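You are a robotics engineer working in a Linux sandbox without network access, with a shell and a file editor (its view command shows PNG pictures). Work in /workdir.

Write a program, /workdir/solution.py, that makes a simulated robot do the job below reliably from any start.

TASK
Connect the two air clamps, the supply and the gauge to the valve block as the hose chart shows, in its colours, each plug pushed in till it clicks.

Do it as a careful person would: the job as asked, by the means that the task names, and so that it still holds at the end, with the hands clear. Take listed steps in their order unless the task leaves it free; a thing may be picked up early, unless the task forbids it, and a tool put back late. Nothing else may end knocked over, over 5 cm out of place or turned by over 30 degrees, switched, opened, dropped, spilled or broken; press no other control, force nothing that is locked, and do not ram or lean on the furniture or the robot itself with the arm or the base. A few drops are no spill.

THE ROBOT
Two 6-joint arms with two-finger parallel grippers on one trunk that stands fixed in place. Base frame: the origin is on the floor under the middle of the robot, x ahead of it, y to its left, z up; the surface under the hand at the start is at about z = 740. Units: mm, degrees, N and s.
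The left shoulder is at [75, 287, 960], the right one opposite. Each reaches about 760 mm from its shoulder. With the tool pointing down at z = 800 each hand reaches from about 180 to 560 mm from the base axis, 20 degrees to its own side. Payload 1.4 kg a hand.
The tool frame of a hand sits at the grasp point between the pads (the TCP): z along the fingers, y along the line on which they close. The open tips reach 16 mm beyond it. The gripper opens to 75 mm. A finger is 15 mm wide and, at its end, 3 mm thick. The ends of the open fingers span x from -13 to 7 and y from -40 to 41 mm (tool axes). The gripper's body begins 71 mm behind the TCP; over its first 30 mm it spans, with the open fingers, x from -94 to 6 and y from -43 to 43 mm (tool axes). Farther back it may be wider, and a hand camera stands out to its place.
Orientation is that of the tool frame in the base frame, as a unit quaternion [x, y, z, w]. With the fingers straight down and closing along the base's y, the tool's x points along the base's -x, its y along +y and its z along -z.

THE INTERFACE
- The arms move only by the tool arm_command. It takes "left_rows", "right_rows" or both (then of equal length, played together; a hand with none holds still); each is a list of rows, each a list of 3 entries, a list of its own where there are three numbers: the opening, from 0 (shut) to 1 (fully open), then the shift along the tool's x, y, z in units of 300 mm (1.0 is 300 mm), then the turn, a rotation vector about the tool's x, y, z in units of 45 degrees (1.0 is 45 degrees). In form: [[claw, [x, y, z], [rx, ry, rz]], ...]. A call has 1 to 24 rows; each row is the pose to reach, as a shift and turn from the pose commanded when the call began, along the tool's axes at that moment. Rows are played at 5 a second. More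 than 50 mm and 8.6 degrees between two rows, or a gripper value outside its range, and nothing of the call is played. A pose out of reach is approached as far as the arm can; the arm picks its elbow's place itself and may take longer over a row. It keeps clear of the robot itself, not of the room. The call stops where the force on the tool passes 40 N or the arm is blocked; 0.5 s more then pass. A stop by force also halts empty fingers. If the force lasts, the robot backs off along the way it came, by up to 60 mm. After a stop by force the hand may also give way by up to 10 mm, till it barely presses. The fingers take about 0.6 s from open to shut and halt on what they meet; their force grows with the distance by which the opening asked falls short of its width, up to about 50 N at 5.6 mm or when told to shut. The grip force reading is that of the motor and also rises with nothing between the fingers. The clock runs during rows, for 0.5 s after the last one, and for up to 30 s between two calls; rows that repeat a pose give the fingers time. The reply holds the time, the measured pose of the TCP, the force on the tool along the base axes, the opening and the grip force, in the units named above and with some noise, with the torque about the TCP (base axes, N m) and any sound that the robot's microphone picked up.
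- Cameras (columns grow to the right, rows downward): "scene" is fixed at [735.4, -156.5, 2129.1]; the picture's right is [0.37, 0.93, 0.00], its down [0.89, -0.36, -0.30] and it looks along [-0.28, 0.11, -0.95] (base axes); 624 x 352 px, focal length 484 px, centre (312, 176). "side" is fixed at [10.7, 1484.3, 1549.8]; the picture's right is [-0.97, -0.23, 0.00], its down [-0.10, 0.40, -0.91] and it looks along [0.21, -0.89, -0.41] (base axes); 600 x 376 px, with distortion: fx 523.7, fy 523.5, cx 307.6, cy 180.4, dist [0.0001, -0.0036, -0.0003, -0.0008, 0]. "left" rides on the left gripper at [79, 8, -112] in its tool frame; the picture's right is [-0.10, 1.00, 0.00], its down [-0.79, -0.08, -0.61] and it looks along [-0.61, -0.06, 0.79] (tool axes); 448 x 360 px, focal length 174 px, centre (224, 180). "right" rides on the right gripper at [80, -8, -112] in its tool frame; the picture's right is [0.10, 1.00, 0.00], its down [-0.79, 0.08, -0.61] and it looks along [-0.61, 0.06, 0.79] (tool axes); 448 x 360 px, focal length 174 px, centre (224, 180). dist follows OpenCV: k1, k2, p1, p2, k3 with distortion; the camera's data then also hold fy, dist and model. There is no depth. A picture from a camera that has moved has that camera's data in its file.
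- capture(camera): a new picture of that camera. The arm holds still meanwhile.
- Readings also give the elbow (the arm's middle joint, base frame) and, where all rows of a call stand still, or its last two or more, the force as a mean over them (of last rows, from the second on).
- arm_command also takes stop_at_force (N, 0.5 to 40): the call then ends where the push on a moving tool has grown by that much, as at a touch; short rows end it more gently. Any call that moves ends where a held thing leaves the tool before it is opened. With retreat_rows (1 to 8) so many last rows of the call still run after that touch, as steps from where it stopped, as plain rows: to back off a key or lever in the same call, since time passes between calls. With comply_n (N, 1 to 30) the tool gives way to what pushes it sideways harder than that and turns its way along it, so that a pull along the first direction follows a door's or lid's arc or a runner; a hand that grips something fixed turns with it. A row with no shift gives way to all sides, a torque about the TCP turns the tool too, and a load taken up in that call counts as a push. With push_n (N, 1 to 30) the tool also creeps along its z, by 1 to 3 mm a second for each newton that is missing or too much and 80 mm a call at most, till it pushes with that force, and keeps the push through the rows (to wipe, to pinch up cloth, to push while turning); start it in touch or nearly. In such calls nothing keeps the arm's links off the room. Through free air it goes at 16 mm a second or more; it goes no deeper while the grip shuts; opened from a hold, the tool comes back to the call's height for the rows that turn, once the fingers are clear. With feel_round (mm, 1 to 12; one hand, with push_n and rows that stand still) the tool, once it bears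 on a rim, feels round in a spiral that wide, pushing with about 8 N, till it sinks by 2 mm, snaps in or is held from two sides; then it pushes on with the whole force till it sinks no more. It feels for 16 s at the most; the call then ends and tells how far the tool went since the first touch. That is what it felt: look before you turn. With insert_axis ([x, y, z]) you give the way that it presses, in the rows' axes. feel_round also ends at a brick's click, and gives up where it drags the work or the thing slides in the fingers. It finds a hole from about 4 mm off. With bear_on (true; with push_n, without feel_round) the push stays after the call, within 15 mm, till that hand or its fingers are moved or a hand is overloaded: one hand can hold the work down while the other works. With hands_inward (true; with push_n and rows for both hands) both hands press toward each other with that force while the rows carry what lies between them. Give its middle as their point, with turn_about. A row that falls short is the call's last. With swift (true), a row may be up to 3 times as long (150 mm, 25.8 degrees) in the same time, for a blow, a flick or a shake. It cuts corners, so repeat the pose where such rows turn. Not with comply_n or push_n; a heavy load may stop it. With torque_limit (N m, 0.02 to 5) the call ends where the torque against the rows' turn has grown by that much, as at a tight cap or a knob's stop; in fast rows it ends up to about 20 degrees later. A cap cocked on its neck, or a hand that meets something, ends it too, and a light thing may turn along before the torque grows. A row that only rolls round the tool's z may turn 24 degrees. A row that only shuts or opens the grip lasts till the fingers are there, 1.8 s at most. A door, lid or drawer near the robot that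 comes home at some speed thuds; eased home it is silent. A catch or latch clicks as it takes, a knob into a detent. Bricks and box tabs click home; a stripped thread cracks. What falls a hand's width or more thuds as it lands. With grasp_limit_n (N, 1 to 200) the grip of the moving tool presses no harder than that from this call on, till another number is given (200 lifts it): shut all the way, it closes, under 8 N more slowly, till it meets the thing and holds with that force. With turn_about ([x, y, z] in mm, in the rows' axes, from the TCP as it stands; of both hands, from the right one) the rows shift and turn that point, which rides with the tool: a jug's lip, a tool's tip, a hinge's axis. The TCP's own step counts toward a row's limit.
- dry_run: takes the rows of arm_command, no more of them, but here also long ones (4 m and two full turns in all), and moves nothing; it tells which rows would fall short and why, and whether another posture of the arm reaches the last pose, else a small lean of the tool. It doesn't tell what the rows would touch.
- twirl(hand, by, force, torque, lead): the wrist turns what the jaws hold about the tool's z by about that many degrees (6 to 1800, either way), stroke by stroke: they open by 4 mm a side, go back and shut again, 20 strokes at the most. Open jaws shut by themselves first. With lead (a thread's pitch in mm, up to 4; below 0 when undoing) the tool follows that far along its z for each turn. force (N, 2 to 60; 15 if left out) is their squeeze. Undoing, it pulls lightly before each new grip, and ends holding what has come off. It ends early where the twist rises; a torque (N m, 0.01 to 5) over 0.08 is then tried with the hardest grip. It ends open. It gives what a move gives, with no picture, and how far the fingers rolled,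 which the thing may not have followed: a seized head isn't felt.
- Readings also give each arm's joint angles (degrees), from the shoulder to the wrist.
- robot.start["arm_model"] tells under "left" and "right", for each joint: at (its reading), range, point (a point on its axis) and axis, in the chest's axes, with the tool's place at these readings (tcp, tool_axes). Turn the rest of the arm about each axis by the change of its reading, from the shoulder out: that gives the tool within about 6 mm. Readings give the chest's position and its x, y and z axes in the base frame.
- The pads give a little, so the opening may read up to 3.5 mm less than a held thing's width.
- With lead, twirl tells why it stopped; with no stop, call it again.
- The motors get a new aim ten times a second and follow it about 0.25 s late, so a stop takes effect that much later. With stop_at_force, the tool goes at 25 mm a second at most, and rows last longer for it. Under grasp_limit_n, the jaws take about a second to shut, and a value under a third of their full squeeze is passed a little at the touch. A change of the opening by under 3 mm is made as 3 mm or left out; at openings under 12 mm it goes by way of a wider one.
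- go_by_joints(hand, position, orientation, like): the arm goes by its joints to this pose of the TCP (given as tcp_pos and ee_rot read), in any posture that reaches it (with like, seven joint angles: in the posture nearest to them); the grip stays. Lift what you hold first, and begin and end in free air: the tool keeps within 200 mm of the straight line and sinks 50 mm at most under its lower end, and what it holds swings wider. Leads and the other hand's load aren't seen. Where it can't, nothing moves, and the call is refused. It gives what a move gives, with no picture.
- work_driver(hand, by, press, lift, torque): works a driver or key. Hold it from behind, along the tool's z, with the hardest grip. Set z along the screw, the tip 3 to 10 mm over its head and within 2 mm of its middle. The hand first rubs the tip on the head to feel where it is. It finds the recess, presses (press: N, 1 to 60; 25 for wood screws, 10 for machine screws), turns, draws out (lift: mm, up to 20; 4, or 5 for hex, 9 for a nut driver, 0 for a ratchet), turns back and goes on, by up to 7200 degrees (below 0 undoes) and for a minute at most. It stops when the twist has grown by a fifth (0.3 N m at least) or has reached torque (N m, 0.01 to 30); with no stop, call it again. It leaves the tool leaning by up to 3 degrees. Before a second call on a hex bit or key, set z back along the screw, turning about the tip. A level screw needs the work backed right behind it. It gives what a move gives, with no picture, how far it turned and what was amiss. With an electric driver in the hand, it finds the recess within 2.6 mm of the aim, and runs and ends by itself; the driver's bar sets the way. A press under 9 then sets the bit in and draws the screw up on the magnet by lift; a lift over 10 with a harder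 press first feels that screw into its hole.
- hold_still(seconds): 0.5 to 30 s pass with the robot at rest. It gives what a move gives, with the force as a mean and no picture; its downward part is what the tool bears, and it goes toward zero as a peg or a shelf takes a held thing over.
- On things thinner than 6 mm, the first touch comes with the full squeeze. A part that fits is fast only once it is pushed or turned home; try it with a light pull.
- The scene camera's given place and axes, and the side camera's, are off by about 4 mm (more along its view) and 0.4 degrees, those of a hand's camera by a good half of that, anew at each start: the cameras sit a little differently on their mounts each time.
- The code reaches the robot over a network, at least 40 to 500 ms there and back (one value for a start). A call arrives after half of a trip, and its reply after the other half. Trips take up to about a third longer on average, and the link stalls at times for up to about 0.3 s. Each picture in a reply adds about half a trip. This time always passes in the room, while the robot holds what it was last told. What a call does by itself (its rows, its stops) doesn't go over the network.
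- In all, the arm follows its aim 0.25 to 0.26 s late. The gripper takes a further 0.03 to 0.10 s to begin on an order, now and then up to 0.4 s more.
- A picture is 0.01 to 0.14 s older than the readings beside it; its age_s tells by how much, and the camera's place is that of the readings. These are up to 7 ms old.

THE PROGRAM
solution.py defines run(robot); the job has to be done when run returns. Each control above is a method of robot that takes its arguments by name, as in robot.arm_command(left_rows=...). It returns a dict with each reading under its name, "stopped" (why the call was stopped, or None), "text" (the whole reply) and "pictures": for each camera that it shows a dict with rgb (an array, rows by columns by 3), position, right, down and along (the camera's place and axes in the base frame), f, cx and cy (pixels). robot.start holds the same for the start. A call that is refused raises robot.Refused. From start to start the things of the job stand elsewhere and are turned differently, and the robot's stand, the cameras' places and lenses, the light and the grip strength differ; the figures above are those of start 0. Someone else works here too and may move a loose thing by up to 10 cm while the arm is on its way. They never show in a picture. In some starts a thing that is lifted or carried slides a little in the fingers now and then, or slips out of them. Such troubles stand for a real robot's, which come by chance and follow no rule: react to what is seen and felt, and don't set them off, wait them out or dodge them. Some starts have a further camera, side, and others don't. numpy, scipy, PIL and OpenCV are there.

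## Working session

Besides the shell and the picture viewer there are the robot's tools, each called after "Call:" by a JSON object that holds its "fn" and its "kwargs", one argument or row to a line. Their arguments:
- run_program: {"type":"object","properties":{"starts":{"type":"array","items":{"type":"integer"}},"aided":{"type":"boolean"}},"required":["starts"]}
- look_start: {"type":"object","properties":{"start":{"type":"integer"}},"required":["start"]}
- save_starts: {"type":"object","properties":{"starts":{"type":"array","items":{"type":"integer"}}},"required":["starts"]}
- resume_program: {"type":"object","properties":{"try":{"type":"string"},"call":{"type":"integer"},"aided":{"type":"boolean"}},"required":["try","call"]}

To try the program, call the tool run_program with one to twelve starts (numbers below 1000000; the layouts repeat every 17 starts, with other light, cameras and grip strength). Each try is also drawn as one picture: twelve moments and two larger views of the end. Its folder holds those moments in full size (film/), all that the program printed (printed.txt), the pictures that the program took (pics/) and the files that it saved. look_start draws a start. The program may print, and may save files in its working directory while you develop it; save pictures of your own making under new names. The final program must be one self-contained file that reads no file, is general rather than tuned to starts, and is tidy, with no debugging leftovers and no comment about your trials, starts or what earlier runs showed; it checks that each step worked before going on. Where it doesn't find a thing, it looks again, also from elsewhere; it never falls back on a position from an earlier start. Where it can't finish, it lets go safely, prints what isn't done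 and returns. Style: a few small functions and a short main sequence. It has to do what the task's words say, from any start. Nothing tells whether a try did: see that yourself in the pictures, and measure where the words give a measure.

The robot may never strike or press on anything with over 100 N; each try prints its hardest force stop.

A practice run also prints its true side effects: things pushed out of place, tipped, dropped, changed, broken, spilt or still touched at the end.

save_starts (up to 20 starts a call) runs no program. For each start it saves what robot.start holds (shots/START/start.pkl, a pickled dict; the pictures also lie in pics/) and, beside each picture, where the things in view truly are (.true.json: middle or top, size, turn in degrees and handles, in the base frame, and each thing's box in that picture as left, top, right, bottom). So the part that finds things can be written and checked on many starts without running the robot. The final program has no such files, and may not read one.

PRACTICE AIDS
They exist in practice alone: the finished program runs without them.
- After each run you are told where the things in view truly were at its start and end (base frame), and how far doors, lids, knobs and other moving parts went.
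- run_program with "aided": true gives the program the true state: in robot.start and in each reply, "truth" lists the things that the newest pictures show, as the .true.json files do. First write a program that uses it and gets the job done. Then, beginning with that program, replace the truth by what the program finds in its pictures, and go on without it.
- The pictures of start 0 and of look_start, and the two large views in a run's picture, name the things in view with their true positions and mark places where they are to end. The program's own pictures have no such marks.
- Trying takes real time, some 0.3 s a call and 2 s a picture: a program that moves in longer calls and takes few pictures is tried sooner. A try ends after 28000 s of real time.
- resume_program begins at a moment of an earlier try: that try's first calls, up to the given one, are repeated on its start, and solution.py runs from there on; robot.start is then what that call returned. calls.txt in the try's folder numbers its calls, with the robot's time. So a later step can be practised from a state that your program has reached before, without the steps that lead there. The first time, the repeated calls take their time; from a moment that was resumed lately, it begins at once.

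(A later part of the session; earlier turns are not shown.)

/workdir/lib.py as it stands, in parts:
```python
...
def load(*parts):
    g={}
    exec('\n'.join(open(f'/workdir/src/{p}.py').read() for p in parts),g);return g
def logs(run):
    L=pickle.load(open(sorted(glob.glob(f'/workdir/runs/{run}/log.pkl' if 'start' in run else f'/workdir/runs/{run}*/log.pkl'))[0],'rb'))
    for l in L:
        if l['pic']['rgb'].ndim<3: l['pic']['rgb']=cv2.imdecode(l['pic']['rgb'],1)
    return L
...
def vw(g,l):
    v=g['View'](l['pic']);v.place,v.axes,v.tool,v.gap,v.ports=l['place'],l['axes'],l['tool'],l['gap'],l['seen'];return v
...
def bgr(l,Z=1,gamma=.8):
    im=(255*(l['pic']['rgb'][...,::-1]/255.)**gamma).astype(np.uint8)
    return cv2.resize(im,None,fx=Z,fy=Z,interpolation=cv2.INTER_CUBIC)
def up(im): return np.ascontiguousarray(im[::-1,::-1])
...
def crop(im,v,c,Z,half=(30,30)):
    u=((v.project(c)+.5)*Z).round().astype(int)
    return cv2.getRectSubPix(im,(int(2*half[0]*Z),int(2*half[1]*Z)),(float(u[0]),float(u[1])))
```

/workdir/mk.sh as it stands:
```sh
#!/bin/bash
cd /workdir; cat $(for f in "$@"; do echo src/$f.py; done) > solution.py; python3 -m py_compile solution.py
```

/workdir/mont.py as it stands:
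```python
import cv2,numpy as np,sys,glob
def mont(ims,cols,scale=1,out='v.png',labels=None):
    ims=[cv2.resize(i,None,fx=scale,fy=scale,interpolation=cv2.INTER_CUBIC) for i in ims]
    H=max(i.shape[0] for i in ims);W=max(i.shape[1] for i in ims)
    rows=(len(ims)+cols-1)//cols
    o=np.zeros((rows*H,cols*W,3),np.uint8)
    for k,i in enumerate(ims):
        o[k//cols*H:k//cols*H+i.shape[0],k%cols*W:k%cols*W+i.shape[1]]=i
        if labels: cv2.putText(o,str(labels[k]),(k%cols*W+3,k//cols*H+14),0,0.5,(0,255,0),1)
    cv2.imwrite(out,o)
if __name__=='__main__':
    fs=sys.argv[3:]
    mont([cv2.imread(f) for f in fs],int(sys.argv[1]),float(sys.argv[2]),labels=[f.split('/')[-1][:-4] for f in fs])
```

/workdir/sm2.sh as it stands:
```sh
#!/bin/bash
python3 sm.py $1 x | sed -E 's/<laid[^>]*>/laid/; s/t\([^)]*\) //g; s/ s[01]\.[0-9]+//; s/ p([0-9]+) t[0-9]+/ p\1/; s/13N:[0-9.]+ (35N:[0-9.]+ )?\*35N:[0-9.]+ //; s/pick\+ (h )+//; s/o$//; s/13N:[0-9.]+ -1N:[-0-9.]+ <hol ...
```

View /workdir/v.png

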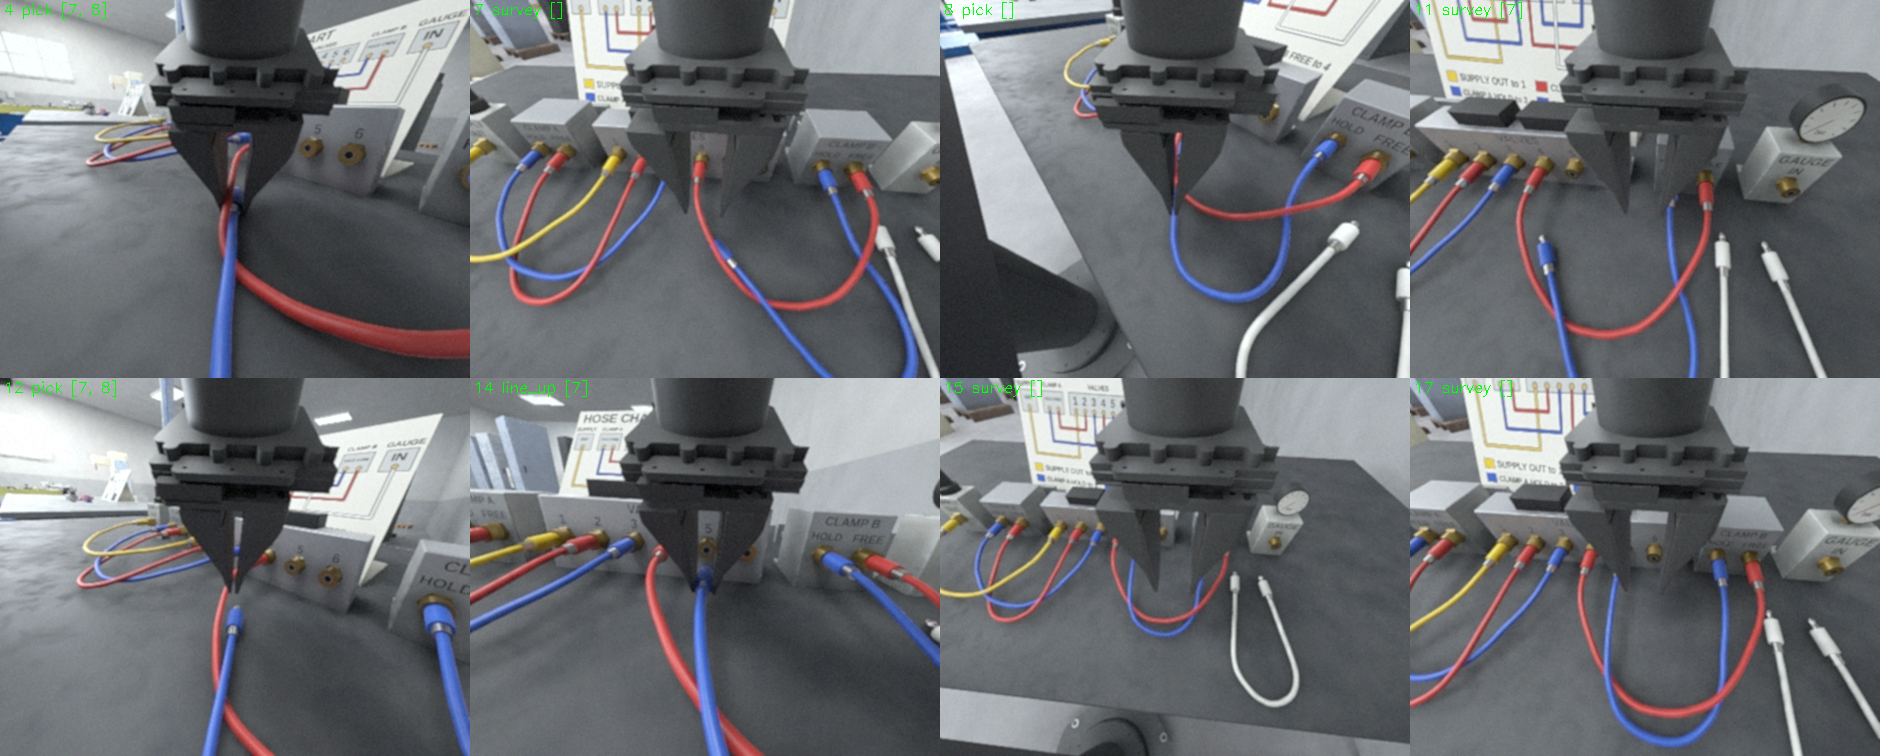

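```bash
cd /workdir && cp -r src src_v14 && ./mk.sh core plug plan job && cp solution.py final_v2.py && awk 'length>120' solution.py; wc solution.py; ./mk.sh core plug plan job dbg
```

```text
 1262  8749 62950 solution.py
```

Call:
{"fn": "run_program", "kwargs": {
  "starts": [408,425,442,459,476,493,409,410,411,412,413,414]
}}

```text
start 408: the program ran to its end; ended at 1042 s after 613 calls; force stops 1, the hardest at 40 N; side effects: none; picture: runs/067_start408/film.png
truly, at the start (base frame, mm): yellow clamp hose middle [273.0, 256.0, 746.0]; yellow hose plug middle [349.0, 355.0, 747.0], turned -57.0 degrees; yellow hose plug middle [382.0, 288.0, 748.0], turned -49.0 degrees; blue clamp hose middle [298.0, 161.0, 746.0]; blue hose plug middle [411.0, 202.0, 747.0], turned -94.0 degrees; blue hose plug middle [410.0, 111.0, 747.0], turned -92.0 degrees; red clamp hose middle [260.0, 15.0, 744.0]; red hose plug middle [369.0, 70.0, 747.0], turned -86.0 degrees; red hose plug middle [376.0, -23.0, 747.0], turned -86.0 degrees; red clamp hose middle [337.0, -84.0, 744.0]; red hose plug middle [452.0, -49.0, 747.0], turned -97.0 degrees; red hose plug middle [447.0, -144.0, 747.0], turned -97.0 degrees; blue clamp hose middle [269.0, -164.0, 746.0]; blue hose plug middle [339.0, -40.0, 755.0], turned -50.0 degrees; blue hose plug middle [399.0, -206.0, 747.0], turned -83.0 degrees; white clamp hose middle [314.0, -301.0, 744.0]
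truly, at the end (base frame, mm): yellow clamp hose middle [375.0, 178.0, 773.0]; yellow hose plug middle [474.0, 295.0, 785.0], turned -90.0 degrees; yellow hose plug middle [474.0, 60.0, 785.0], turned -91.0 degrees; blue clamp hose middle [373.0, 82.0, 769.0]; blue hose plug middle [474.0, 191.0, 785.0], turned -89.0 degrees; blue hose plug middle [474.0, -27.0, 785.0], turned -92.0 degrees; red clamp hose middle [364.0, 82.0, 766.0]; red hose plug middle [474.0, 148.0, 785.0], turned -90.0 degrees; red hose plug middle [474.0, 16.0, 785.0], turned -90.0 degrees; red clamp hose middle [373.0, -181.0, 768.0]; red hose plug middle [474.0, -72.0, 785.0], turned -89.0 degrees; red hose plug middle [473.0, -291.0, 785.0], turned -92.0 degrees; blue clamp hose middle [365.0, -182.0, 765.0]; blue hose plug middle [474.0, -116.0, 784.0], turned -90.0 degrees; blue hose plug middle [474.0, -248.0, 785.0], turned -90.0 degrees; white clamp hose middle [375.0, -277.0, 774.0]
FILLED 12

start 425: the program ran to its end; ended at 1018 s after 544 calls; force stops 3, the hardest at 40 N; side effects: none; picture: runs/067_start425/film.png
truly, at the start (base frame, mm): yellow clamp hose middle [273.0, 256.0, 746.0]; yellow hose plug middle [349.0, 355.0, 747.0], turned -57.0 degrees; yellow hose plug middle [382.0, 288.0, 748.0], turned -49.0 degrees; blue clamp hose middle [298.0, 161.0, 746.0]; blue hose plug middle [411.0, 202.0, 747.0], turned -94.0 degrees; blue hose plug middle [410.0, 111.0, 747.0], turned -92.0 degrees; red clamp hose middle [260.0, 15.0, 744.0]; red hose plug middle [369.0, 70.0, 747.0], turned -86.0 degrees; red hose plug middle [376.0, -23.0, 747.0], turned -86.0 degrees; red clamp hose middle [337.0, -84.0, 744.0]; red hose plug middle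 [452.0, -49.0, 747.0], turned -97.0 degrees; red hose plug middle [447.0, -144.0, 747.0], turned -97.0 degrees; blue clamp hose middle [269.0, -164.0, 746.0]; blue hose plug middle [339.0, -40.0, 755.0], turned -50.0 degrees; blue hose plug middle [399.0, -206.0, 747.0], turned -83.0 degrees; white clamp hose middle [314.0, -301.0, 744.0]
truly, at the end (base frame, mm): yellow clamp hose middle [374.0, 177.0, 774.0]; yellow hose plug middle [474.0, 294.0, 785.0], turned -89.0 degrees; yellow hose plug middle [474.0, 60.0, 785.0], turned -91.0 degrees; blue clamp hose middle [373.0, 83.0, 769.0]; blue hose plug middle [474.0, 192.0, 785.0], turned -89.0 degrees; blue hose plug middle [474.0, -27.0, 785.0], turned -92.0 degrees; red clamp hose middle [364.0, 83.0, 767.0]; red hose plug middle [474.0, 148.0, 785.0], turned -90.0 degrees; red hose plug middle [474.0, 16.0, 785.0], turned -91.0 degrees; red clamp hose middle [373.0, -182.0, 769.0]; red hose plug middle [474.0, -72.0, 785.0], turned -89.0 degrees; red hose plug middle [474.0, -291.0, 785.0], turned -92.0 degrees; blue clamp hose middle [364.0, -183.0, 766.0]; blue hose plug middle [474.0, -116.0, 785.0], turned -90.0 degrees; blue hose plug middle [474.0, -248.0, 785.0], turned -90.0 degrees; white clamp hose middle [375.0, -277.0, 774.0]
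FILLED 12

start 442: the program ran to its end; ended at 1071 s after 617 calls; force stops 0; side effects: none; picture: runs/067_start442/film.png
truly, at the start (base frame, mm): yellow clamp hose middle [273.0, 256.0, 746.0]; yellow hose plug middle [349.0, 355.0, 747.0], turned -57.0 degrees; yellow hose plug middle [382.0, 288.0, 748.0], turned -49.0 degrees; blue clamp hose middle [298.0, 161.0, 746.0]; blue hose plug middle [411.0, 202.0, 747.0], turned -94.0 degrees; blue hose plug middle [410.0, 111.0, 747.0], turned -92.0 degrees; red clamp hose middle [260.0, 15.0, 744.0]; red hose plug middle [369.0, 70.0, 747.0], turned -86.0 degrees; red hose plug middle [376.0, -23.0, 747.0], turned -86.0 degrees; red clamp hose middle [337.0, -84.0, 744.0]; red hose plug middle [452.0, -49.0, 747.0], turned -97.0 degrees; red hose plug middle [447.0, -144.0, 747.0], turned -97.0 degrees; blue clamp hose middle [269.0, -164.0, 746.0]; blue hose plug middle [339.0, -40.0, 755.0], turned -50.0 degrees; blue hose plug middle [399.0, -206.0, 747.0], turned -83.0 degrees; white clamp hose middle [314.0, -301.0, 744.0]
truly, at the end (base frame, mm): yellow clamp hose middle [375.0, 178.0, 770.0]; yellow hose plug middle [474.0, 295.0, 785.0], turned -90.0 degrees; yellow hose plug middle [474.0, 60.0, 785.0], turned -92.0 degrees; blue clamp hose middle [373.0, 82.0, 767.0]; blue hose plug middle [474.0, 191.0, 785.0], turned -89.0 degrees; blue hose plug middle [474.0, -27.0, 785.0], turned -92.0 degrees; red clamp hose middle [365.0, 82.0, 764.0]; red hose plug middle [474.0, 148.0, 785.0], turned -90.0 degrees; red hose plug middle [474.0, 16.0, 785.0], turned -90.0 degrees; red clamp hose middle [373.0, -182.0, 769.0]; red hose plug middle [474.0, -72.0, 785.0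], turned -89.0 degrees; red hose plug middle [474.0, -292.0, 785.0], turned -91.0 degrees; blue clamp hose middle [364.0, -183.0, 766.0]; blue hose plug middle [474.0, -116.0, 785.0], turned -90.0 degrees; blue hose plug middle [474.0, -248.0, 785.0], turned -90.0 degrees; white clamp hose middle [374.0, -277.0, 774.0]
FILLED 12

start 459: the program ran to its end; ended at 1147 s after 620 calls; force stops 1, the hardest at 40 N; side effects: none; picture: runs/067_start459/film.png
truly, at the start (base frame, mm): yellow clamp hose middle [273.0, 256.0, 746.0]; yellow hose plug middle [349.0, 355.0, 747.0], turned -57.0 degrees; yellow hose plug middle [382.0, 288.0, 748.0], turned -49.0 degrees; blue clamp hose middle [298.0, 161.0, 746.0]; blue hose plug middle [411.0, 202.0, 747.0], turned -94.0 degrees; blue hose plug middle [410.0, 111.0, 747.0], turned -92.0 degrees; red clamp hose middle [260.0, 15.0, 744.0]; red hose plug middle [369.0, 70.0, 747.0], turned -86.0 degrees; red hose plug middle [376.0, -23.0, 747.0], turned -86.0 degrees; red clamp hose middle [337.0, -84.0, 744.0]; red hose plug middle [452.0, -49.0, 747.0], turned -97.0 degrees; red hose plug middle [447.0, -144.0, 747.0], turned -97.0 degrees; blue clamp hose middle [269.0, -164.0, 746.0]; blue hose plug middle [339.0, -40.0, 755.0], turned -50.0 degrees; blue hose plug middle [399.0, -206.0, 747.0], turned -83.0 degrees; white clamp hose middle [314.0, -301.0, 744.0]
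truly, at the end (base frame, mm): yellow clamp hose middle [375.0, 178.0, 773.0]; yellow hose plug middle [474.0, 295.0, 785.0], turned -89.0 degrees; yellow hose plug middle [474.0, 60.0, 785.0], turned -91.0 degrees; blue clamp hose middle [373.0, 83.0, 768.0]; blue hose plug middle [474.0, 192.0, 785.0], turned -89.0 degrees; blue hose plug middle [474.0, -27.0, 785.0], turned -92.0 degrees; red clamp hose middle [364.0, 83.0, 766.0]; red hose plug middle [474.0, 148.0, 785.0], turned -90.0 degrees; red hose plug middle [474.0, 16.0, 785.0], turned -91.0 degrees; red clamp hose middle [373.0, -181.0, 768.0]; red hose plug middle [474.0, -72.0, 785.0], turned -89.0 degrees; red hose plug middle [474.0, -291.0, 785.0], turned -92.0 degrees; blue clamp hose middle [365.0, -183.0, 765.0]; blue hose plug middle [474.0, -116.0, 785.0], turned -90.0 degrees; blue hose plug middle [474.0, -248.0, 785.0], turned -90.0 degrees; white clamp hose middle [374.0, -278.0, 773.0]
FILLED 12

start 476: the program ran to its end; ended at 955 s after 569 calls; force stops 2, the hardest at 40 N; side effects: none; picture: runs/067_start476/film.png
truly, at the start (base frame, mm): yellow clamp hose middle [273.0, 256.0, 746.0]; yellow hose plug middle [349.0, 355.0, 747.0], turned -57.0 degrees; yellow hose plug middle [382.0, 288.0, 748.0], turned -49.0 degrees; blue clamp hose middle [298.0, 161.0, 746.0]; blue hose plug middle [411.0, 202.0, 747.0], turned -94.0 degrees; blue hose plug middle [410.0, 111.0, 747.0], turned -92.0 degrees; red clamp hose middle [260.0, 15.0, 744.0]; red hose plug middle [369.0, 70.0, 747.0], turned -86.0 degrees; red hose plug middle [376.0, -23.0, 747.0], turned -86.0 degrees; red clamp hose middle [337.0, -84.0, 744.0]; red hose plug middle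 [452.0, -49.0, 747.0], turned -97.0 degrees; red hose plug middle [447.0, -144.0, 747.0], turned -97.0 degrees; blue clamp hose middle [269.0, -164.0, 746.0]; blue hose plug middle [339.0, -40.0, 755.0], turned -50.0 degrees; blue hose plug middle [399.0, -206.0, 747.0], turned -83.0 degrees; white clamp hose middle [314.0, -301.0, 744.0]
truly, at the end (base frame, mm): yellow clamp hose middle [375.0, 177.0, 774.0]; yellow hose plug middle [474.0, 295.0, 785.0], turned -89.0 degrees; yellow hose plug middle [474.0, 60.0, 785.0], turned -91.0 degrees; blue clamp hose middle [372.0, 82.0, 769.0]; blue hose plug middle [474.0, 191.0, 785.0], turned -89.0 degrees; blue hose plug middle [474.0, -27.0, 785.0], turned -92.0 degrees; red clamp hose middle [364.0, 82.0, 767.0]; red hose plug middle [474.0, 148.0, 785.0], turned -90.0 degrees; red hose plug middle [474.0, 16.0, 785.0], turned -91.0 degrees; red clamp hose middle [372.0, -182.0, 769.0]; red hose plug middle [474.0, -72.0, 785.0], turned -89.0 degrees; red hose plug middle [474.0, -291.0, 785.0], turned -92.0 degrees; blue clamp hose middle [363.0, -181.0, 767.0]; blue hose plug middle [474.0, -116.0, 785.0], turned -90.0 degrees; blue hose plug middle [472.0, -248.0, 785.0], turned -90.0 degrees; white clamp hose middle [374.0, -277.0, 775.0]
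FILLED 12

start 493: the program ran to its end; ended at 1012 s after 584 calls; force stops 1, the hardest at 40 N; side effects: none; picture: runs/067_start493/film.png
truly, at the start (base frame, mm): yellow clamp hose middle [273.0, 256.0, 746.0]; yellow hose plug middle [349.0, 355.0, 747.0], turned -57.0 degrees; yellow hose plug middle [382.0, 288.0, 748.0], turned -49.0 degrees; blue clamp hose middle [298.0, 161.0, 746.0]; blue hose plug middle [411.0, 202.0, 747.0], turned -94.0 degrees; blue hose plug middle [410.0, 111.0, 747.0], turned -92.0 degrees; red clamp hose middle [260.0, 15.0, 744.0]; red hose plug middle [369.0, 70.0, 747.0], turned -86.0 degrees; red hose plug middle [376.0, -23.0, 747.0], turned -86.0 degrees; red clamp hose middle [338.0, -84.0, 744.0]; red hose plug middle [452.0, -49.0, 747.0], turned -97.0 degrees; red hose plug middle [447.0, -144.0, 747.0], turned -97.0 degrees; blue clamp hose middle [269.0, -164.0, 746.0]; blue hose plug middle [339.0, -40.0, 755.0], turned -50.0 degrees; blue hose plug middle [399.0, -206.0, 747.0], turned -83.0 degrees; white clamp hose middle [314.0, -301.0, 744.0]
truly, at the end (base frame, mm): yellow clamp hose middle [374.0, 178.0, 773.0]; yellow hose plug middle [474.0, 295.0, 785.0], turned -89.0 degrees; yellow hose plug middle [474.0, 61.0, 785.0], turned -91.0 degrees; blue clamp hose middle [372.0, 83.0, 768.0]; blue hose plug middle [474.0, 191.0, 785.0], turned -89.0 degrees; blue hose plug middle [474.0, -27.0, 785.0], turned -92.0 degrees; red clamp hose middle [364.0, 83.0, 766.0]; red hose plug middle [474.0, 148.0, 785.0], turned -90.0 degrees; red hose plug middle [474.0, 17.0, 785.0], turned -92.0 degrees; red clamp hose middle [373.0, -182.0, 769.0]; red hose plug middle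 [474.0, -73.0, 785.0], turned -89.0 degrees; red hose plug middle [474.0, -291.0, 785.0], turned -91.0 degrees; blue clamp hose middle [364.0, -183.0, 767.0]; blue hose plug middle [474.0, -116.0, 785.0], turned -89.0 degrees; blue hose plug middle [474.0, -248.0, 785.0], turned -90.0 degrees; white clamp hose middle [375.0, -277.0, 774.0]
FILLED 12

start 409: the program ran to its end; ended at 1498 s after 836 calls; force stops 0; side effects: none; picture: runs/067_start409/film.png
truly, at the start (base frame, mm): yellow clamp hose middle [247.0, 288.0, 744.0]; yellow hose plug middle [354.0, 349.0, 747.0], turned -83.0 degrees; yellow hose plug middle [365.0, 254.0, 747.0], turned -83.0 degrees; blue clamp hose middle [327.0, 181.0, 744.0]; blue hose plug middle [442.0, 223.0, 747.0], turned -93.0 degrees; blue hose plug middle [437.0, 127.0, 747.0], turned -93.0 degrees; red clamp hose middle [262.0, 101.0, 746.0]; red hose plug middle [369.0, 163.0, 748.0], turned -81.0 degrees; red hose plug middle [379.0, 66.0, 747.0], turned -84.0 degrees; red clamp hose middle [249.0, 36.0, 746.0]; red hose plug middle [352.0, 102.0, 747.0], turned -79.0 degrees; red hose plug middle [368.0, 9.0, 747.0], turned -81.0 degrees; blue clamp hose middle [313.0, -124.0, 746.0]; blue hose plug middle [429.0, -99.0, 747.0], turned -102.0 degrees; blue hose plug middle [421.0, -179.0, 747.0], turned -95.0 degrees; white clamp hose middle [305.0, -174.0, 744.0]
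truly, at the end (base frame, mm): yellow clamp hose middle [375.0, 278.0, 772.0]; yellow hose plug middle [474.0, 395.0, 785.0], turned -89.0 degrees; yellow hose plug middle [474.0, 160.0, 785.0], turned -91.0 degrees; blue clamp hose middle [373.0, 182.0, 766.0]; blue hose plug middle [474.0, 291.0, 785.0], turned -89.0 degrees; blue hose plug middle [474.0, 72.0, 785.0], turned -91.0 degrees; red clamp hose middle [364.0, 182.0, 767.0]; red hose plug middle [474.0, 248.0, 784.0], turned -90.0 degrees; red hose plug middle [474.0, 116.0, 785.0], turned -90.0 degrees; red clamp hose middle [377.0, -91.0, 769.0]; red hose plug middle [474.0, 27.0, 785.0], turned -89.0 degrees; red hose plug middle [474.0, -192.0, 785.0], turned -91.0 degrees; blue clamp hose middle [364.0, -82.0, 765.0]; blue hose plug middle [474.0, -16.0, 784.0], turned -90.0 degrees; blue hose plug middle [473.0, -148.0, 785.0], turned -90.0 degrees; white clamp hose middle [375.0, -178.0, 773.0]
FILLED 12

start 410: the program ran to its end; ended at 1070 s after 562 calls; force stops 2, the hardest at 40 N; side effects: none; picture: runs/067_start410/film.png
truly, at the start (base frame, mm): yellow clamp hose middle [321.0, 307.0, 746.0]; yellow hose plug middle [386.0, 410.0, 747.0], turned -55.0 degrees; yellow hose plug middle [439.0, 336.0, 747.0], turned -52.0 degrees; blue clamp hose middle [260.0, 247.0, 744.0]; blue hose plug middle [381.0, 251.0, 748.0], turned -112.0 degrees; blue hose plug middle [349.0, 160.0, 747.0], turned -112.0 degrees; red clamp hose middle [257.0, -43.0, 746.0]; red hose plug middle [360.0, 15.0, 747.0], turned -83.0 degrees; red hose plug middle [376.0, -66.0, 748.0], turned -80.0 degrees; red clamp hose middle [337.0, -80.0, 744.0]; red hose plug middle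 [449.0, -30.0, 747.0], turned -89.0 degrees; red hose plug middle [451.0, -126.0, 747.0], turned -89.0 degrees; blue clamp hose middle [275.0, -258.0, 744.0]; blue hose plug middle [348.0, -159.0, 747.0], turned -60.0 degrees; blue hose plug middle [397.0, -242.0, 747.0], turned -60.0 degrees; white clamp hose middle [317.0, -391.0, 744.0]
truly, at the end (base frame, mm): yellow clamp hose middle [384.0, 217.0, 776.0]; yellow hose plug middle [474.0, 344.0, 785.0], turned -88.0 degrees; yellow hose plug middle [474.0, 111.0, 785.0], turned -93.0 degrees; blue clamp hose middle [380.0, 129.0, 768.0]; blue hose plug middle [474.0, 241.0, 785.0], turned -89.0 degrees; blue hose plug middle [474.0, 23.0, 785.0], turned -92.0 degrees; red clamp hose middle [367.0, 114.0, 770.0]; red hose plug middle [474.0, 198.0, 785.0], turned -89.0 degrees; red hose plug middle [474.0, 66.0, 785.0], turned -90.0 degrees; red clamp hose middle [372.0, -133.0, 768.0]; red hose plug middle [474.0, -23.0, 785.0], turned -88.0 degrees; red hose plug middle [473.0, -241.0, 785.0], turned -92.0 degrees; blue clamp hose middle [364.0, -131.0, 766.0]; blue hose plug middle [474.0, -66.0, 785.0], turned -90.0 degrees; blue hose plug middle [474.0, -198.0, 785.0], turned -90.0 degrees; white clamp hose middle [375.0, -228.0, 773.0]
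FILLED 12

start 411: the program ran to its end; ended at 1499 s after 995 calls; force stops 0; side effects: none; picture: runs/067_start411/film.png
truly, at the start (base frame, mm): yellow clamp hose middle [270.0, 419.0, 744.0]; yellow hose plug middle [388.0, 452.0, 747.0], turned -97.0 degrees; yellow hose plug middle [376.0, 357.0, 747.0], turned -97.0 degrees; blue clamp hose middle [324.0, 279.0, 744.0]; blue hose plug middle [445.0, 298.0, 747.0], turned -104.0 degrees; blue hose plug middle [422.0, 205.0, 747.0], turned -104.0 degrees; red clamp hose middle [293.0, 104.0, 746.0]; red hose plug middle [396.0, 152.0, 747.0], turned -89.0 degrees; red hose plug middle [412.0, 95.0, 747.0], turned -74.0 degrees; red clamp hose middle [300.0, 84.0, 744.0]; red hose plug middle [427.0, 114.0, 747.0], turned -98.0 degrees; red hose plug middle [393.0, 7.0, 747.0], turned -103.0 degrees; blue clamp hose middle [243.0, -197.0, 745.0]; blue hose plug middle [315.0, -92.0, 747.0], turned -55.0 degrees; blue hose plug middle [362.0, -183.0, 748.0], turned -60.0 degrees; white clamp hose middle [248.0, -202.0, 746.0]
truly, at the end (base frame, mm): yellow clamp hose middle [375.0, 277.0, 774.0]; yellow hose plug middle [474.0, 395.0, 785.0], turned -90.0 degrees; yellow hose plug middle [474.0, 160.0, 785.0], turned -91.0 degrees; blue clamp hose middle [372.0, 182.0, 769.0]; blue hose plug middle [474.0, 291.0, 785.0], turned -88.0 degrees; blue hose plug middle [474.0, 72.0, 785.0], turned -92.0 degrees; red clamp hose middle [364.0, 182.0, 767.0]; red hose plug middle [474.0, 248.0, 785.0], turned -90.0 degrees; red hose plug middle [474.0, 116.0, 785.0], turned -90.0 degrees; red clamp hose middle [371.0, -83.0, 775.0]; red hose plug middle [474.0, 27.0, 785.0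], turned -88.0 degrees; red hose plug middle [474.0, -192.0, 784.0], turned -92.0 degrees; blue clamp hose middle [364.0, -83.0, 769.0]; blue hose plug middle [474.0, -16.0, 785.0], turned -89.0 degrees; blue hose plug middle [474.0, -148.0, 785.0], turned -90.0 degrees; white clamp hose middle [375.0, -177.0, 769.0]
FILLED 12

start 412: the program ran to its end; ended at 1407 s after 730 calls; force stops 0; side effects: none; picture: runs/067_start412/film.png
truly, at the start (base frame, mm): yellow clamp hose middle [406.0, 337.0, 744.0]; yellow hose plug middle [526.0, 309.0, 747.0], turned -126.0 degrees; yellow hose plug middle [469.0, 232.0, 747.0], turned -126.0 degrees; blue clamp hose middle [321.0, 155.0, 744.0]; blue hose plug middle [442.0, 176.0, 747.0], turned -103.0 degrees; blue hose plug middle [419.0, 82.0, 747.0], turned -103.0 degrees; red clamp hose middle [322.0, -84.0, 744.0]; red hose plug middle [441.0, -66.0, 747.0], turned -106.0 degrees; red hose plug middle [419.0, -169.0, 747.0], turned -111.0 degrees; red clamp hose middle [376.0, -179.0, 746.0]; red hose plug middle [473.0, -107.0, 747.0], turned -78.0 degrees; red hose plug middle [501.0, -205.0, 747.0], turned -81.0 degrees; blue clamp hose middle [287.0, -275.0, 745.0]; blue hose plug middle [409.0, -240.0, 747.0], turned -94.0 degrees; blue hose plug middle [391.0, -330.0, 748.0], turned -94.0 degrees; white clamp hose middle [385.0, -355.0, 744.0]
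truly, at the end (base frame, mm): yellow clamp hose middle [425.0, 127.0, 773.0]; yellow hose plug middle [524.0, 244.0, 785.0], turned -89.0 degrees; yellow hose plug middle [524.0, 10.0, 785.0], turned -91.0 degrees; blue clamp hose middle [423.0, 30.0, 768.0]; blue hose plug middle [524.0, 141.0, 785.0], turned -89.0 degrees; blue hose plug middle [524.0, -78.0, 784.0], turned -91.0 degrees; red clamp hose middle [414.0, 32.0, 766.0]; red hose plug middle [524.0, 98.0, 785.0], turned -89.0 degrees; red hose plug middle [524.0, -34.0, 785.0], turned -90.0 degrees; red clamp hose middle [422.0, -232.0, 769.0]; red hose plug middle [524.0, -122.0, 785.0], turned -89.0 degrees; red hose plug middle [524.0, -342.0, 785.0], turned -91.0 degrees; blue clamp hose middle [414.0, -234.0, 767.0]; blue hose plug middle [524.0, -166.0, 785.0], turned -90.0 degrees; blue hose plug middle [524.0, -298.0, 785.0], turned -90.0 degrees; white clamp hose middle [424.0, -327.0, 775.0]
FILLED 12

start 413: the program ran to its end; ended at 923 s after 539 calls; force stops 1, the hardest at 40 N; side effects: none; picture: runs/067_start413/film.png
truly, at the start (base frame, mm): yellow clamp hose middle [294.0, 291.0, 744.0]; yellow hose plug middle [372.0, 385.0, 747.0], turned -63.0 degrees; yellow hose plug middle [416.0, 300.0, 747.0], turned -63.0 degrees; blue clamp hose middle [297.0, 151.0, 746.0]; blue hose plug middle [422.0, 161.0, 747.0], turned -110.0 degrees; blue hose plug middle [376.0, 48.0, 748.0], turned -122.0 degrees; red clamp hose middle [317.0, 55.0, 744.0]; red hose plug middle [424.0, 113.0, 747.0], turned -87.0 degrees; red hose plug middle [435.0, 13.0, 747.0], turned -87.0 degrees; red clamp hose middle [315.0, -52.0, 744.0]; red hose plug middle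 [436.0, -26.0, 747.0], turned -100.0 degrees; red hose plug middle [415.0, -120.0, 747.0], turned -101.0 degrees; blue clamp hose middle [254.0, -197.0, 744.0]; blue hose plug middle [376.0, -183.0, 747.0], turned -106.0 degrees; blue hose plug middle [349.0, -275.0, 747.0], turned -106.0 degrees; white clamp hose middle [365.0, -443.0, 744.0]
truly, at the end (base frame, mm): yellow clamp hose middle [374.0, 227.0, 775.0]; yellow hose plug middle [474.0, 345.0, 785.0], turned -89.0 degrees; yellow hose plug middle [474.0, 110.0, 785.0], turned -91.0 degrees; blue clamp hose middle [373.0, 131.0, 770.0]; blue hose plug middle [474.0, 241.0, 785.0], turned -88.0 degrees; blue hose plug middle [474.0, 22.0, 785.0], turned -90.0 degrees; red clamp hose middle [364.0, 133.0, 767.0]; red hose plug middle [474.0, 198.0, 785.0], turned -90.0 degrees; red hose plug middle [474.0, 66.0, 785.0], turned -90.0 degrees; red clamp hose middle [373.0, -133.0, 769.0]; red hose plug middle [474.0, -23.0, 785.0], turned -88.0 degrees; red hose plug middle [474.0, -241.0, 785.0], turned -92.0 degrees; blue clamp hose middle [364.0, -130.0, 767.0]; blue hose plug middle [474.0, -66.0, 785.0], turned -90.0 degrees; blue hose plug middle [474.0, -198.0, 785.0], turned -91.0 degrees; white clamp hose middle [374.0, -227.0, 774.0]
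FILLED 12

start 414: the program ran to its end; ended at 945 s after 581 calls; force stops 0; side effects: none; picture: runs/067_start414/film.png
truly, at the start (base frame, mm): yellow clamp hose middle [396.0, 488.0, 744.0]; yellow hose plug middle [510.0, 534.0, 747.0], turned -91.0 degrees; yellow hose plug middle [508.0, 438.0, 747.0], turned -91.0 degrees; blue clamp hose middle [375.0, 332.0, 744.0]; blue hose plug middle [491.0, 372.0, 747.0], turned -94.0 degrees; blue hose plug middle [484.0, 276.0, 747.0], turned -94.0 degrees; red clamp hose middle [360.0, 79.0, 744.0]; red hose plug middle [456.0, 153.0, 747.0], turned -78.0 degrees; red hose plug middle [485.0, 43.0, 747.0], turned -86.0 degrees; red clamp hose middle [352.0, 64.0, 746.0]; red hose plug middle [471.0, 63.0, 747.0], turned -113.0 degrees; red hose plug middle [449.0, -1.0, 747.0], turned -100.0 degrees; blue clamp hose middle [366.0, -103.0, 746.0]; blue hose plug middle [474.0, -47.0, 747.0], turned -83.0 degrees; blue hose plug middle [480.0, -120.0, 748.0], turned -75.0 degrees; white clamp hose middle [356.0, -178.0, 746.0]
truly, at the end (base frame, mm): yellow clamp hose middle [424.0, 327.0, 774.0]; yellow hose plug middle [524.0, 444.0, 785.0], turned -89.0 degrees; yellow hose plug middle [524.0, 210.0, 785.0], turned -91.0 degrees; blue clamp hose middle [423.0, 230.0, 769.0]; blue hose plug middle [524.0, 341.0, 785.0], turned -89.0 degrees; blue hose plug middle [524.0, 122.0, 785.0], turned -90.0 degrees; red clamp hose middle [414.0, 233.0, 767.0]; red hose plug middle [524.0, 298.0, 785.0], turned -90.0 degrees; red hose plug middle [524.0, 166.0, 785.0], turned -90.0 degrees; red clamp hose middle [423.0, -34.0, 768.0]; red hose plug middle [524.0, 77.0, 785.0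], turned -88.0 degrees; red hose plug middle [524.0, -142.0, 785.0], turned -91.0 degrees; blue clamp hose middle [422.0, -33.0, 765.0]; blue hose plug middle [524.0, 34.0, 785.0], turned -90.0 degrees; blue hose plug middle [524.0, -97.0, 785.0], turned -92.0 degrees; white clamp hose middle [429.0, -124.0, 775.0]
FILLED 12
```

```bash
cd /workdir; ls runs | tail -13; for s in 408 425 442 459 476 493 409 410 411 412 413 414; do echo "== $s"; ./sm2.sh 067_start$s; done
```

```text
066_start255
067_start408
067_start409
067_start410
067_start411
067_start412
067_start413
067_start414
067_start425
067_start442
067_start459
067_start476
067_start493
== 408
[25] R p8 S white [-49 -229] y-11 to white [-110 -253] y0 s0.90 pick+ laid 
[58] R p13 S red [-35 4] y-11 to red [-80 -20] y0 s0.77 pick+ laid 
[121] R p24 
[192] L p39 S yellow [-183 335] y72 to yellow [-90 458] y12 s0.92 pick-108+ laid 
[344] L p68 
[380] R p77 C blue [-94 -151] y37 -> 9 13N:9.6 35N:13.2 35N:19.4 *37N:20.0 OK
[422] R p83 C blue [-118 -66] y41 -> 7 F40 a(10,-6) pickFAIL 
[442] R p88 S blue [-114 -57] y47 to blue [-80 -87] y1 s0.64 pick-108+ laid 
[472] R p92 C blue [-99 -56] y38 -> 7 a(5,-9) 13N:-1.9 -1N:-31.8 <holds 1 False> h 13N:2.6 35N:8.1 35N:15.7 *37N:16.6 OK
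[524] R p100 C white [-104 -256] y0 -> 8 13N:7.2 35N:10.0 35N:18.2 *37N:20.5 OK
[605] R p115 
[612] L p118 
FILLED [0, 1, 2, 3, 4, 5, 6, 7, 8, 9, 10, 11] cpu 115 wall 03:26:01
== 425
[25] R p8 S white [-48 -229] y-11 to white [-110 -253] y0 s0.91 pick+ laid 
[58] R p13 S red [-34 3] y-10 to red [-80 -21] y0 s0.82 pick+ laid 
[122] R p24 
[193] L p39 S yellow [-177 336] y69 to yellow [-90 456] y12 s0.93 pick-108+ laid 
[219] L p43 C red [-118 119] y4 -> 2 F40 OK
[312] L p61 C yellow [-112 299] y48 -> 0 F40 OK
[341] L p67 
[410] R p82 C blue [-122 -70] y41 -> 7 a(10,-3) F40 pickFAIL 
[430] R p87 C blue [-101 -56] y42 -> 7 a(5,-12) 13N:5.0 35N:8.6 35N:17.6 *37N:20.0 OK
[536] R p105 
[543] L p108 
FILLED [0, 1, 2, 3, 4, 5, 6, 7, 8, 9, 10, 11] cpu 109 wall 03:23:52
== 442
[25] R p8 S white [-49 -229] y-11 to white [-110 -253] y0 s0.92 pick+ laid 
[58] R p13 S red [-35 3] y-10 to red [-80 -21] y0 s0.74 pick+ laid 
[125] R p24 
[132] L p27 S red [-112 26] y3 to red [-110 2] y-4 s0.92 pick+ laid 
[231] L p44 S yellow [-177 336] y69 to yellow [-90 454] y12 s0.93 pick-108+ laid 
[351] L p66 C yellow [-111 291] y47 -> 0 miss miss OK
[407] L p76 
[485] R p91 C blue [-117 -68] y40 -> 7 a(10,-3) pickFAIL 
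[569] R p109 C white [-92 -289] y-42 -> 11 miss OK
[609] R p117 
[616] L p120 
FILLED [0, 1, 2, 3, 4, 5, 6, 7, 8, 9, 10, 11] cpu 120 wall 03:26:19
== 459
[25] R p8 S white [-49 -229] y-11 to white [-110 -253] y0 s0.90 pick+ laid 
[58] R p13 S red [-35 3] y-13 to red [-80 -21] y0 s0.80 pick+ laid 
[121] R p24 
[191] L p39 S yellow [-182 334] y71 to yellow [-90 457] y12 s0.90 pick-108+ laid 
[353] L p67 
[426] R p82 C blue [-117 -65] y41 -> 7 a(10,-9) F40 pickFAIL 
[445] R p87 C blue [-105 -55] y46 -> 7 a(5,-9) 13N:-0.9 -1N:-32.1 <holds 1 False> h h OK
[522] R p101 C white [-91 -290] y-42 -> 11 miss 13N:-0.7 -1N:-29.0 <holds 1 False> h0 NOlaid 
[569] R p111 C white [-75 -331] y-48 -> 11 13N:-0.2 -1N:-31.2 <holds 1 False> h OK
[612] R p118 
[619] L p121 
FILLED [0, 1, 2, 3, 4, 5, 6, 7, 8, 9, 10, 11] cpu 115 wall 03:27:51
== 476
[25] R p8 S white [-49 -229] y-11 to white [-110 -253] y0 s0.77 pick+ laid 
[91] R p19 
[98] L p22 S red [-111 26] y4 to red [-110 -28] y-20 s0.92 pick+ laid 
[195] L p39 S yellow [-179 336] y70 to yellow [-90 454] y12 s0.92 pick-108+ laid 
[345] L p67 
[414] R p82 C blue [-116 -65] y40 -> 7 a(5,-9) pickFAIL 
[433] R p87 S blue [-114 -62] y42 to blue [-80 -86] y1 s0.72 pick-108+ laid 
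[498] R p98 C white [-101 -255] y-0 -> 8 F40 F40 OK
[561] R p110 
[568] L p113 
FILLED [0, 1, 2, 3, 4, 5, 6, 7, 8, 9, 10, 11] cpu 115 wall 03:23:09
== 493
[25] R p8 S white [-48 -229] y-11 to white [-110 -253] y0 s0.91 pick+ laid 
[58] R p13 S red [-34 4] y-11 to red [-80 -20] y0 s0.78 pick+ laid 
[128] R p24 
[197] L p39 S yellow [-176 339] y70 to yellow [-90 455] y12 s0.93 pick-108+ laid 
[352] L p67 
[359] R p70 S blue [-160 -84] y37 to blue [-110 18] y29 s0.86 pick+ laid 
[496] R p93 C white [-102 -257] y-0 -> 8 13N:3.6 35N:8.7 35N:18.1 *37N:20.9 OK
[542] R p100 C white [-92 -287] y-42 -> 11 F40 OK
[576] R p106 
[583] L p109 
FILLED [0, 1, 2, 3, 4, 5, 6, 7, 8, 9, 10, 11] cpu 110 wall 03:23:51
== 409
[25] R p8 S blue [-67 -230] y-5 to blue [-110 -326] y-33 s0.95 pick+ laid 
[97] R p19 
[104] L p22 S red [-158 26] y78 to red [-80 -40] y46 s0.74 pick+ laid 
[200] L p27 S yellow [-122 203] y7 to yellow [-110 245] y0 s0.89 pick+ laid 
[429] L p68 
[466] R p77 S white [-61 -199] y-10 to white [-80 -97] y43 s0.81 pick+ laid 
[499] R p82 C blue [-61 -136] y3 -> 7 pickFAIL 
[519] R p86 C blue [-60 -139] y4 -> 7 pickFAIL 
[639] R p108 S white [-140 -59] y74 d13 to white [-80 -131] y50 s0.68 a(-50,-12) pick-86FAIL 
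[666] R p112 C white [-142 -59] y76 d10 -> 8 a(-20,12) pick+ h0 NOlaid 
[697] R p118 C white [-125 -58] y67 -> 8 a(-10,12) pickFAIL 
[717] R p123 C white [-98 -69] y55 d13 -> 8 LOST pickFAIL 
[731] R p127 C white [-113 -74] y63 d-13 RAISED778 -> 8 pickFAIL 
[750] R p132 C white [-109 -75] y60 RAISED770 -> 8 pick+ h0 NOlaid 
[776] R p138 C white [-122 -95] y53 RAISED767 -> 8 pickFAIL 
[828] R p150 
[835] L p153 
FILLED [0, 1, 2, 3, 4, 5, 6, 7, 8, 9, 10, 11] cpu 151 wall 03:37:31
== 410
[25] R p8 S blue [-140 -160] y30 to blue [-80 -94] y20 s0.95 F40 pickFAIL 
[56] R p13 S blue [-91 -243] y31 to blue [-110 -285] y-9 s0.90 pick+ laid 
[124] R p24 
[165] L p33 C blue [-87 260] y48 -> 1 13N:-0.1 35N:5.1 35N:12.7 *37N:18.0 OK
[210] L p40 C red [-131 12] y22 -> 2 13N:-0.8 -1N:-31.3 <holds 1 False> h OK
[291] L p53 C yellow [-60 333] y69 -> 3 miss OK
[370] L p66 
[411] R p76 C blue [-136 -155] y15 -> 7 a(15,6) F40 OK
[443] R p82 C blue [-101 -263] y-49 -> 9 13N:-1.2 -1N:-32.1 <holds 1 False> h OK
[516] R p95 C white [-93 -300] y-45 -> 11 miss OK
[554] R p102 
[561] L p105 
FILLED [0, 1, 2, 3, 4, 5, 6, 7, 8, 9, 10, 11] cpu 102 wall 03:26:36
== 411
[25] R p8 
[31] R p11 
[37] R p14 S red [-94 -40] y-13 to red [-80 -94] y0 s0.91 pick+ laid 
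[64] R p19 
[70] R p22 
[76] R p25 S red [-72 -89] y-12 to red [-80 -143] y0 s0.87 pick+ laid 
[103] R p30 
[109] R p33 
[115] R p36 S red [-70 -141] y-18 to red [-80 -261] y0 s0.90 pick+ laid 
[143] R p41 S white [-124 -208] y-3 to white [-80 -142] y29 s0.79 pick-20+ laid 
[181] R p45 S blue [-119 -220] y33 to blue [-80 -310] y-31 s0.92 pickFAIL 
[216] R p50 S blue [-104 -189] y49 to blue [-80 -309] y-37 s0.72 pick+ laid 
[282] R p61 
[289] L p64 S red [-120 90] y49 to red [-80 114] y0 s0.96 pick+ laid 
[322] L p69 S red [-30 -29] y12 to red [-80 -53] y-30 s0.91 pick+ laid 
[552] L p110 
[559] R p113 S blue [-53 -252] y-1 RAISED785 to blue [-80 -288] y-33 s0.93 pick+ laid 
[624] R p124 S blue [-86 -246] y-47 RAISED775 to blue [-110 -282] y-47 s0.93 pick+ laid 
[657] R p129 S blue [-85 -254] y-51 RAISED768 to blue [-110 -284] y-48 s0.86 pickFAIL 
[688] R p134 C blue [-84 -250] y-50 RAISED770 -> 9 pickFAIL 
[712] R p139 S white [-72 -166] y7 to white [-80 -136] y47 s0.86 pick+ laid 
[745] R p144 C blue [-81 -250] y-48 RAISED771 -> 9 pickFAIL 
[767] R p149 C blue [-81 -250] y-47 RAISED770 -> 9 SLIP pickFAIL 
[790] R p154 C blue [-9 -80] y-13 -> 7 pickFAIL 
[811] R p158 C blue [-82 -249] y-48 RAISED771 -> 9 pickFAIL 
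[833] R p163 S blue [-10 -80] y-8 to blue [-80 -104] y17 s0.80 pick-20+ laid 
[987] R p191 
[994] L p194 
FILLED [0, 1, 2, 3, 4, 5, 6, 7, 8, 9, 10, 11] cpu 227 wall 03:38:12
== 412
[25] R p8 S white [-31 -245] y-19 to white [-80 -269] y0 s0.97 pick+ laid 
[95] R p19 
[103] L p22 S red [-96 34] y-16 to red [-80 94] y35 s0.88 pick+ laid 
[138] L p27 C blue [-119 182] y-13 -> 5 tilt 38 NOlaid 
[171] L p33 S red [-85 79] y6 to red [-80 103] y0 s0.97 pick+ laid 
[241] L p44 C blue [-75 196] y35 -> 1 13N:-0.3 -1N:-33.0 <holds 1 False> h OK
[313] L p57 C red [-128 -89] y-72 -> 4 pickFAIL 
[333] L p61 C red [-115 -87] y-71 -> 4 pickFAIL 
[355] L p66 C red [-109 -63] y-64 -> 4 pickFAIL 
[479] L p88 
[486] R p91 C red [-67 48] y65 RAISED782 -> 6 miss miss miss miss miss OK
[577] R p108 C blue [-208 -304] y-38 -> 9 tilt 22 OK
[721] R p133 
[729] L p136 
FILLED [0, 1, 2, 3, 4, 5, 6, 7, 8, 9, 10, 11] cpu 130 wall 03:37:11
== 413
[25] R p8 
[31] R p11 
[37] R p14 S red [-72 -118] y-11 to red [-80 -226] y0 s0.92 pick+ laid 
[64] R p19 S blue [-111 -182] y-16 to blue [-80 -158] y3 s0.93 pick+ F40 laid 
[131] R p30 
[138] L p33 S red [-52 12] y3 to red [-110 -24] y-13 s0.92 pick+ laid 
[363] L p74 
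[370] R p77 C red [-73 -58] y38 -> 6 miss OK
[531] R p109 
[538] L p112 
FILLED [0, 1, 2, 3, 4, 5, 6, 7, 8, 9, 10, 11] cpu 120 wall 03:21:44
== 414
[28] R p9 S blue [-57 -220] y15 to blue [-110 -316] y-30 s0.86 pick+ laid 
[96] R p20 
[103] L p23 S red [-82 53] y13 to red [-80 95] y22 s0.95 pick+ laid 
[335] L p64 
[343] R p67 C red [-74 56] y66 d-10 RAISED790 -> 6 tilt 38 o13N:-2.7 -1N:-19.9 <holds 1 False> h h o13N:-3.6 -1N:-19.6 <holds 1 False> h h NOlaid 
[573] R p109 
[580] L p112 
FILLED [0, 1, 2, 3, 4, 5, 6, 7, 8, 9, 10, 11] cpu 113 wall 03:25:10
```

```bash
cd /workdir && grep -H -B0 SNAGGED runs/067*/dbg.txt; cat > t35.py <<'E'
from lib import *
import re,os
g=load('core','plug','plan','job');ims=[];lab=[]
for f in sorted(glob.glob('runs/067*/dbg.txt')):
    run=f.split('/')[1];ks=[int(k) for k in re.findall(r'SNAGGED pic (\d+)',open(f).read())]
    if ks: L=logs(run)
    for k in ks:
        v=vw(g,L[k]);im=bgr(L[k],3);p=g['in_fingers'](v,'blue',30)
        ims.append(up(crop(im,v,p.centre,3,(55,70))));lab.append(f'{run[-3:]} {k}')
mont(ims,5,labels=lab)
E
python3 t35.py
```

```text
runs/067_start408/dbg.txt:[434]    SNAGGED pic 87
--
runs/067_start409/dbg.txt:[742]    SNAGGED pic 131
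--
runs/067_start425/dbg.txt:[422]    SNAGGED pic 86
--
runs/067_start459/dbg.txt:[437]    SNAGGED pic 86
--
runs/067_start476/dbg.txt:[425]    SNAGGED pic 86
```

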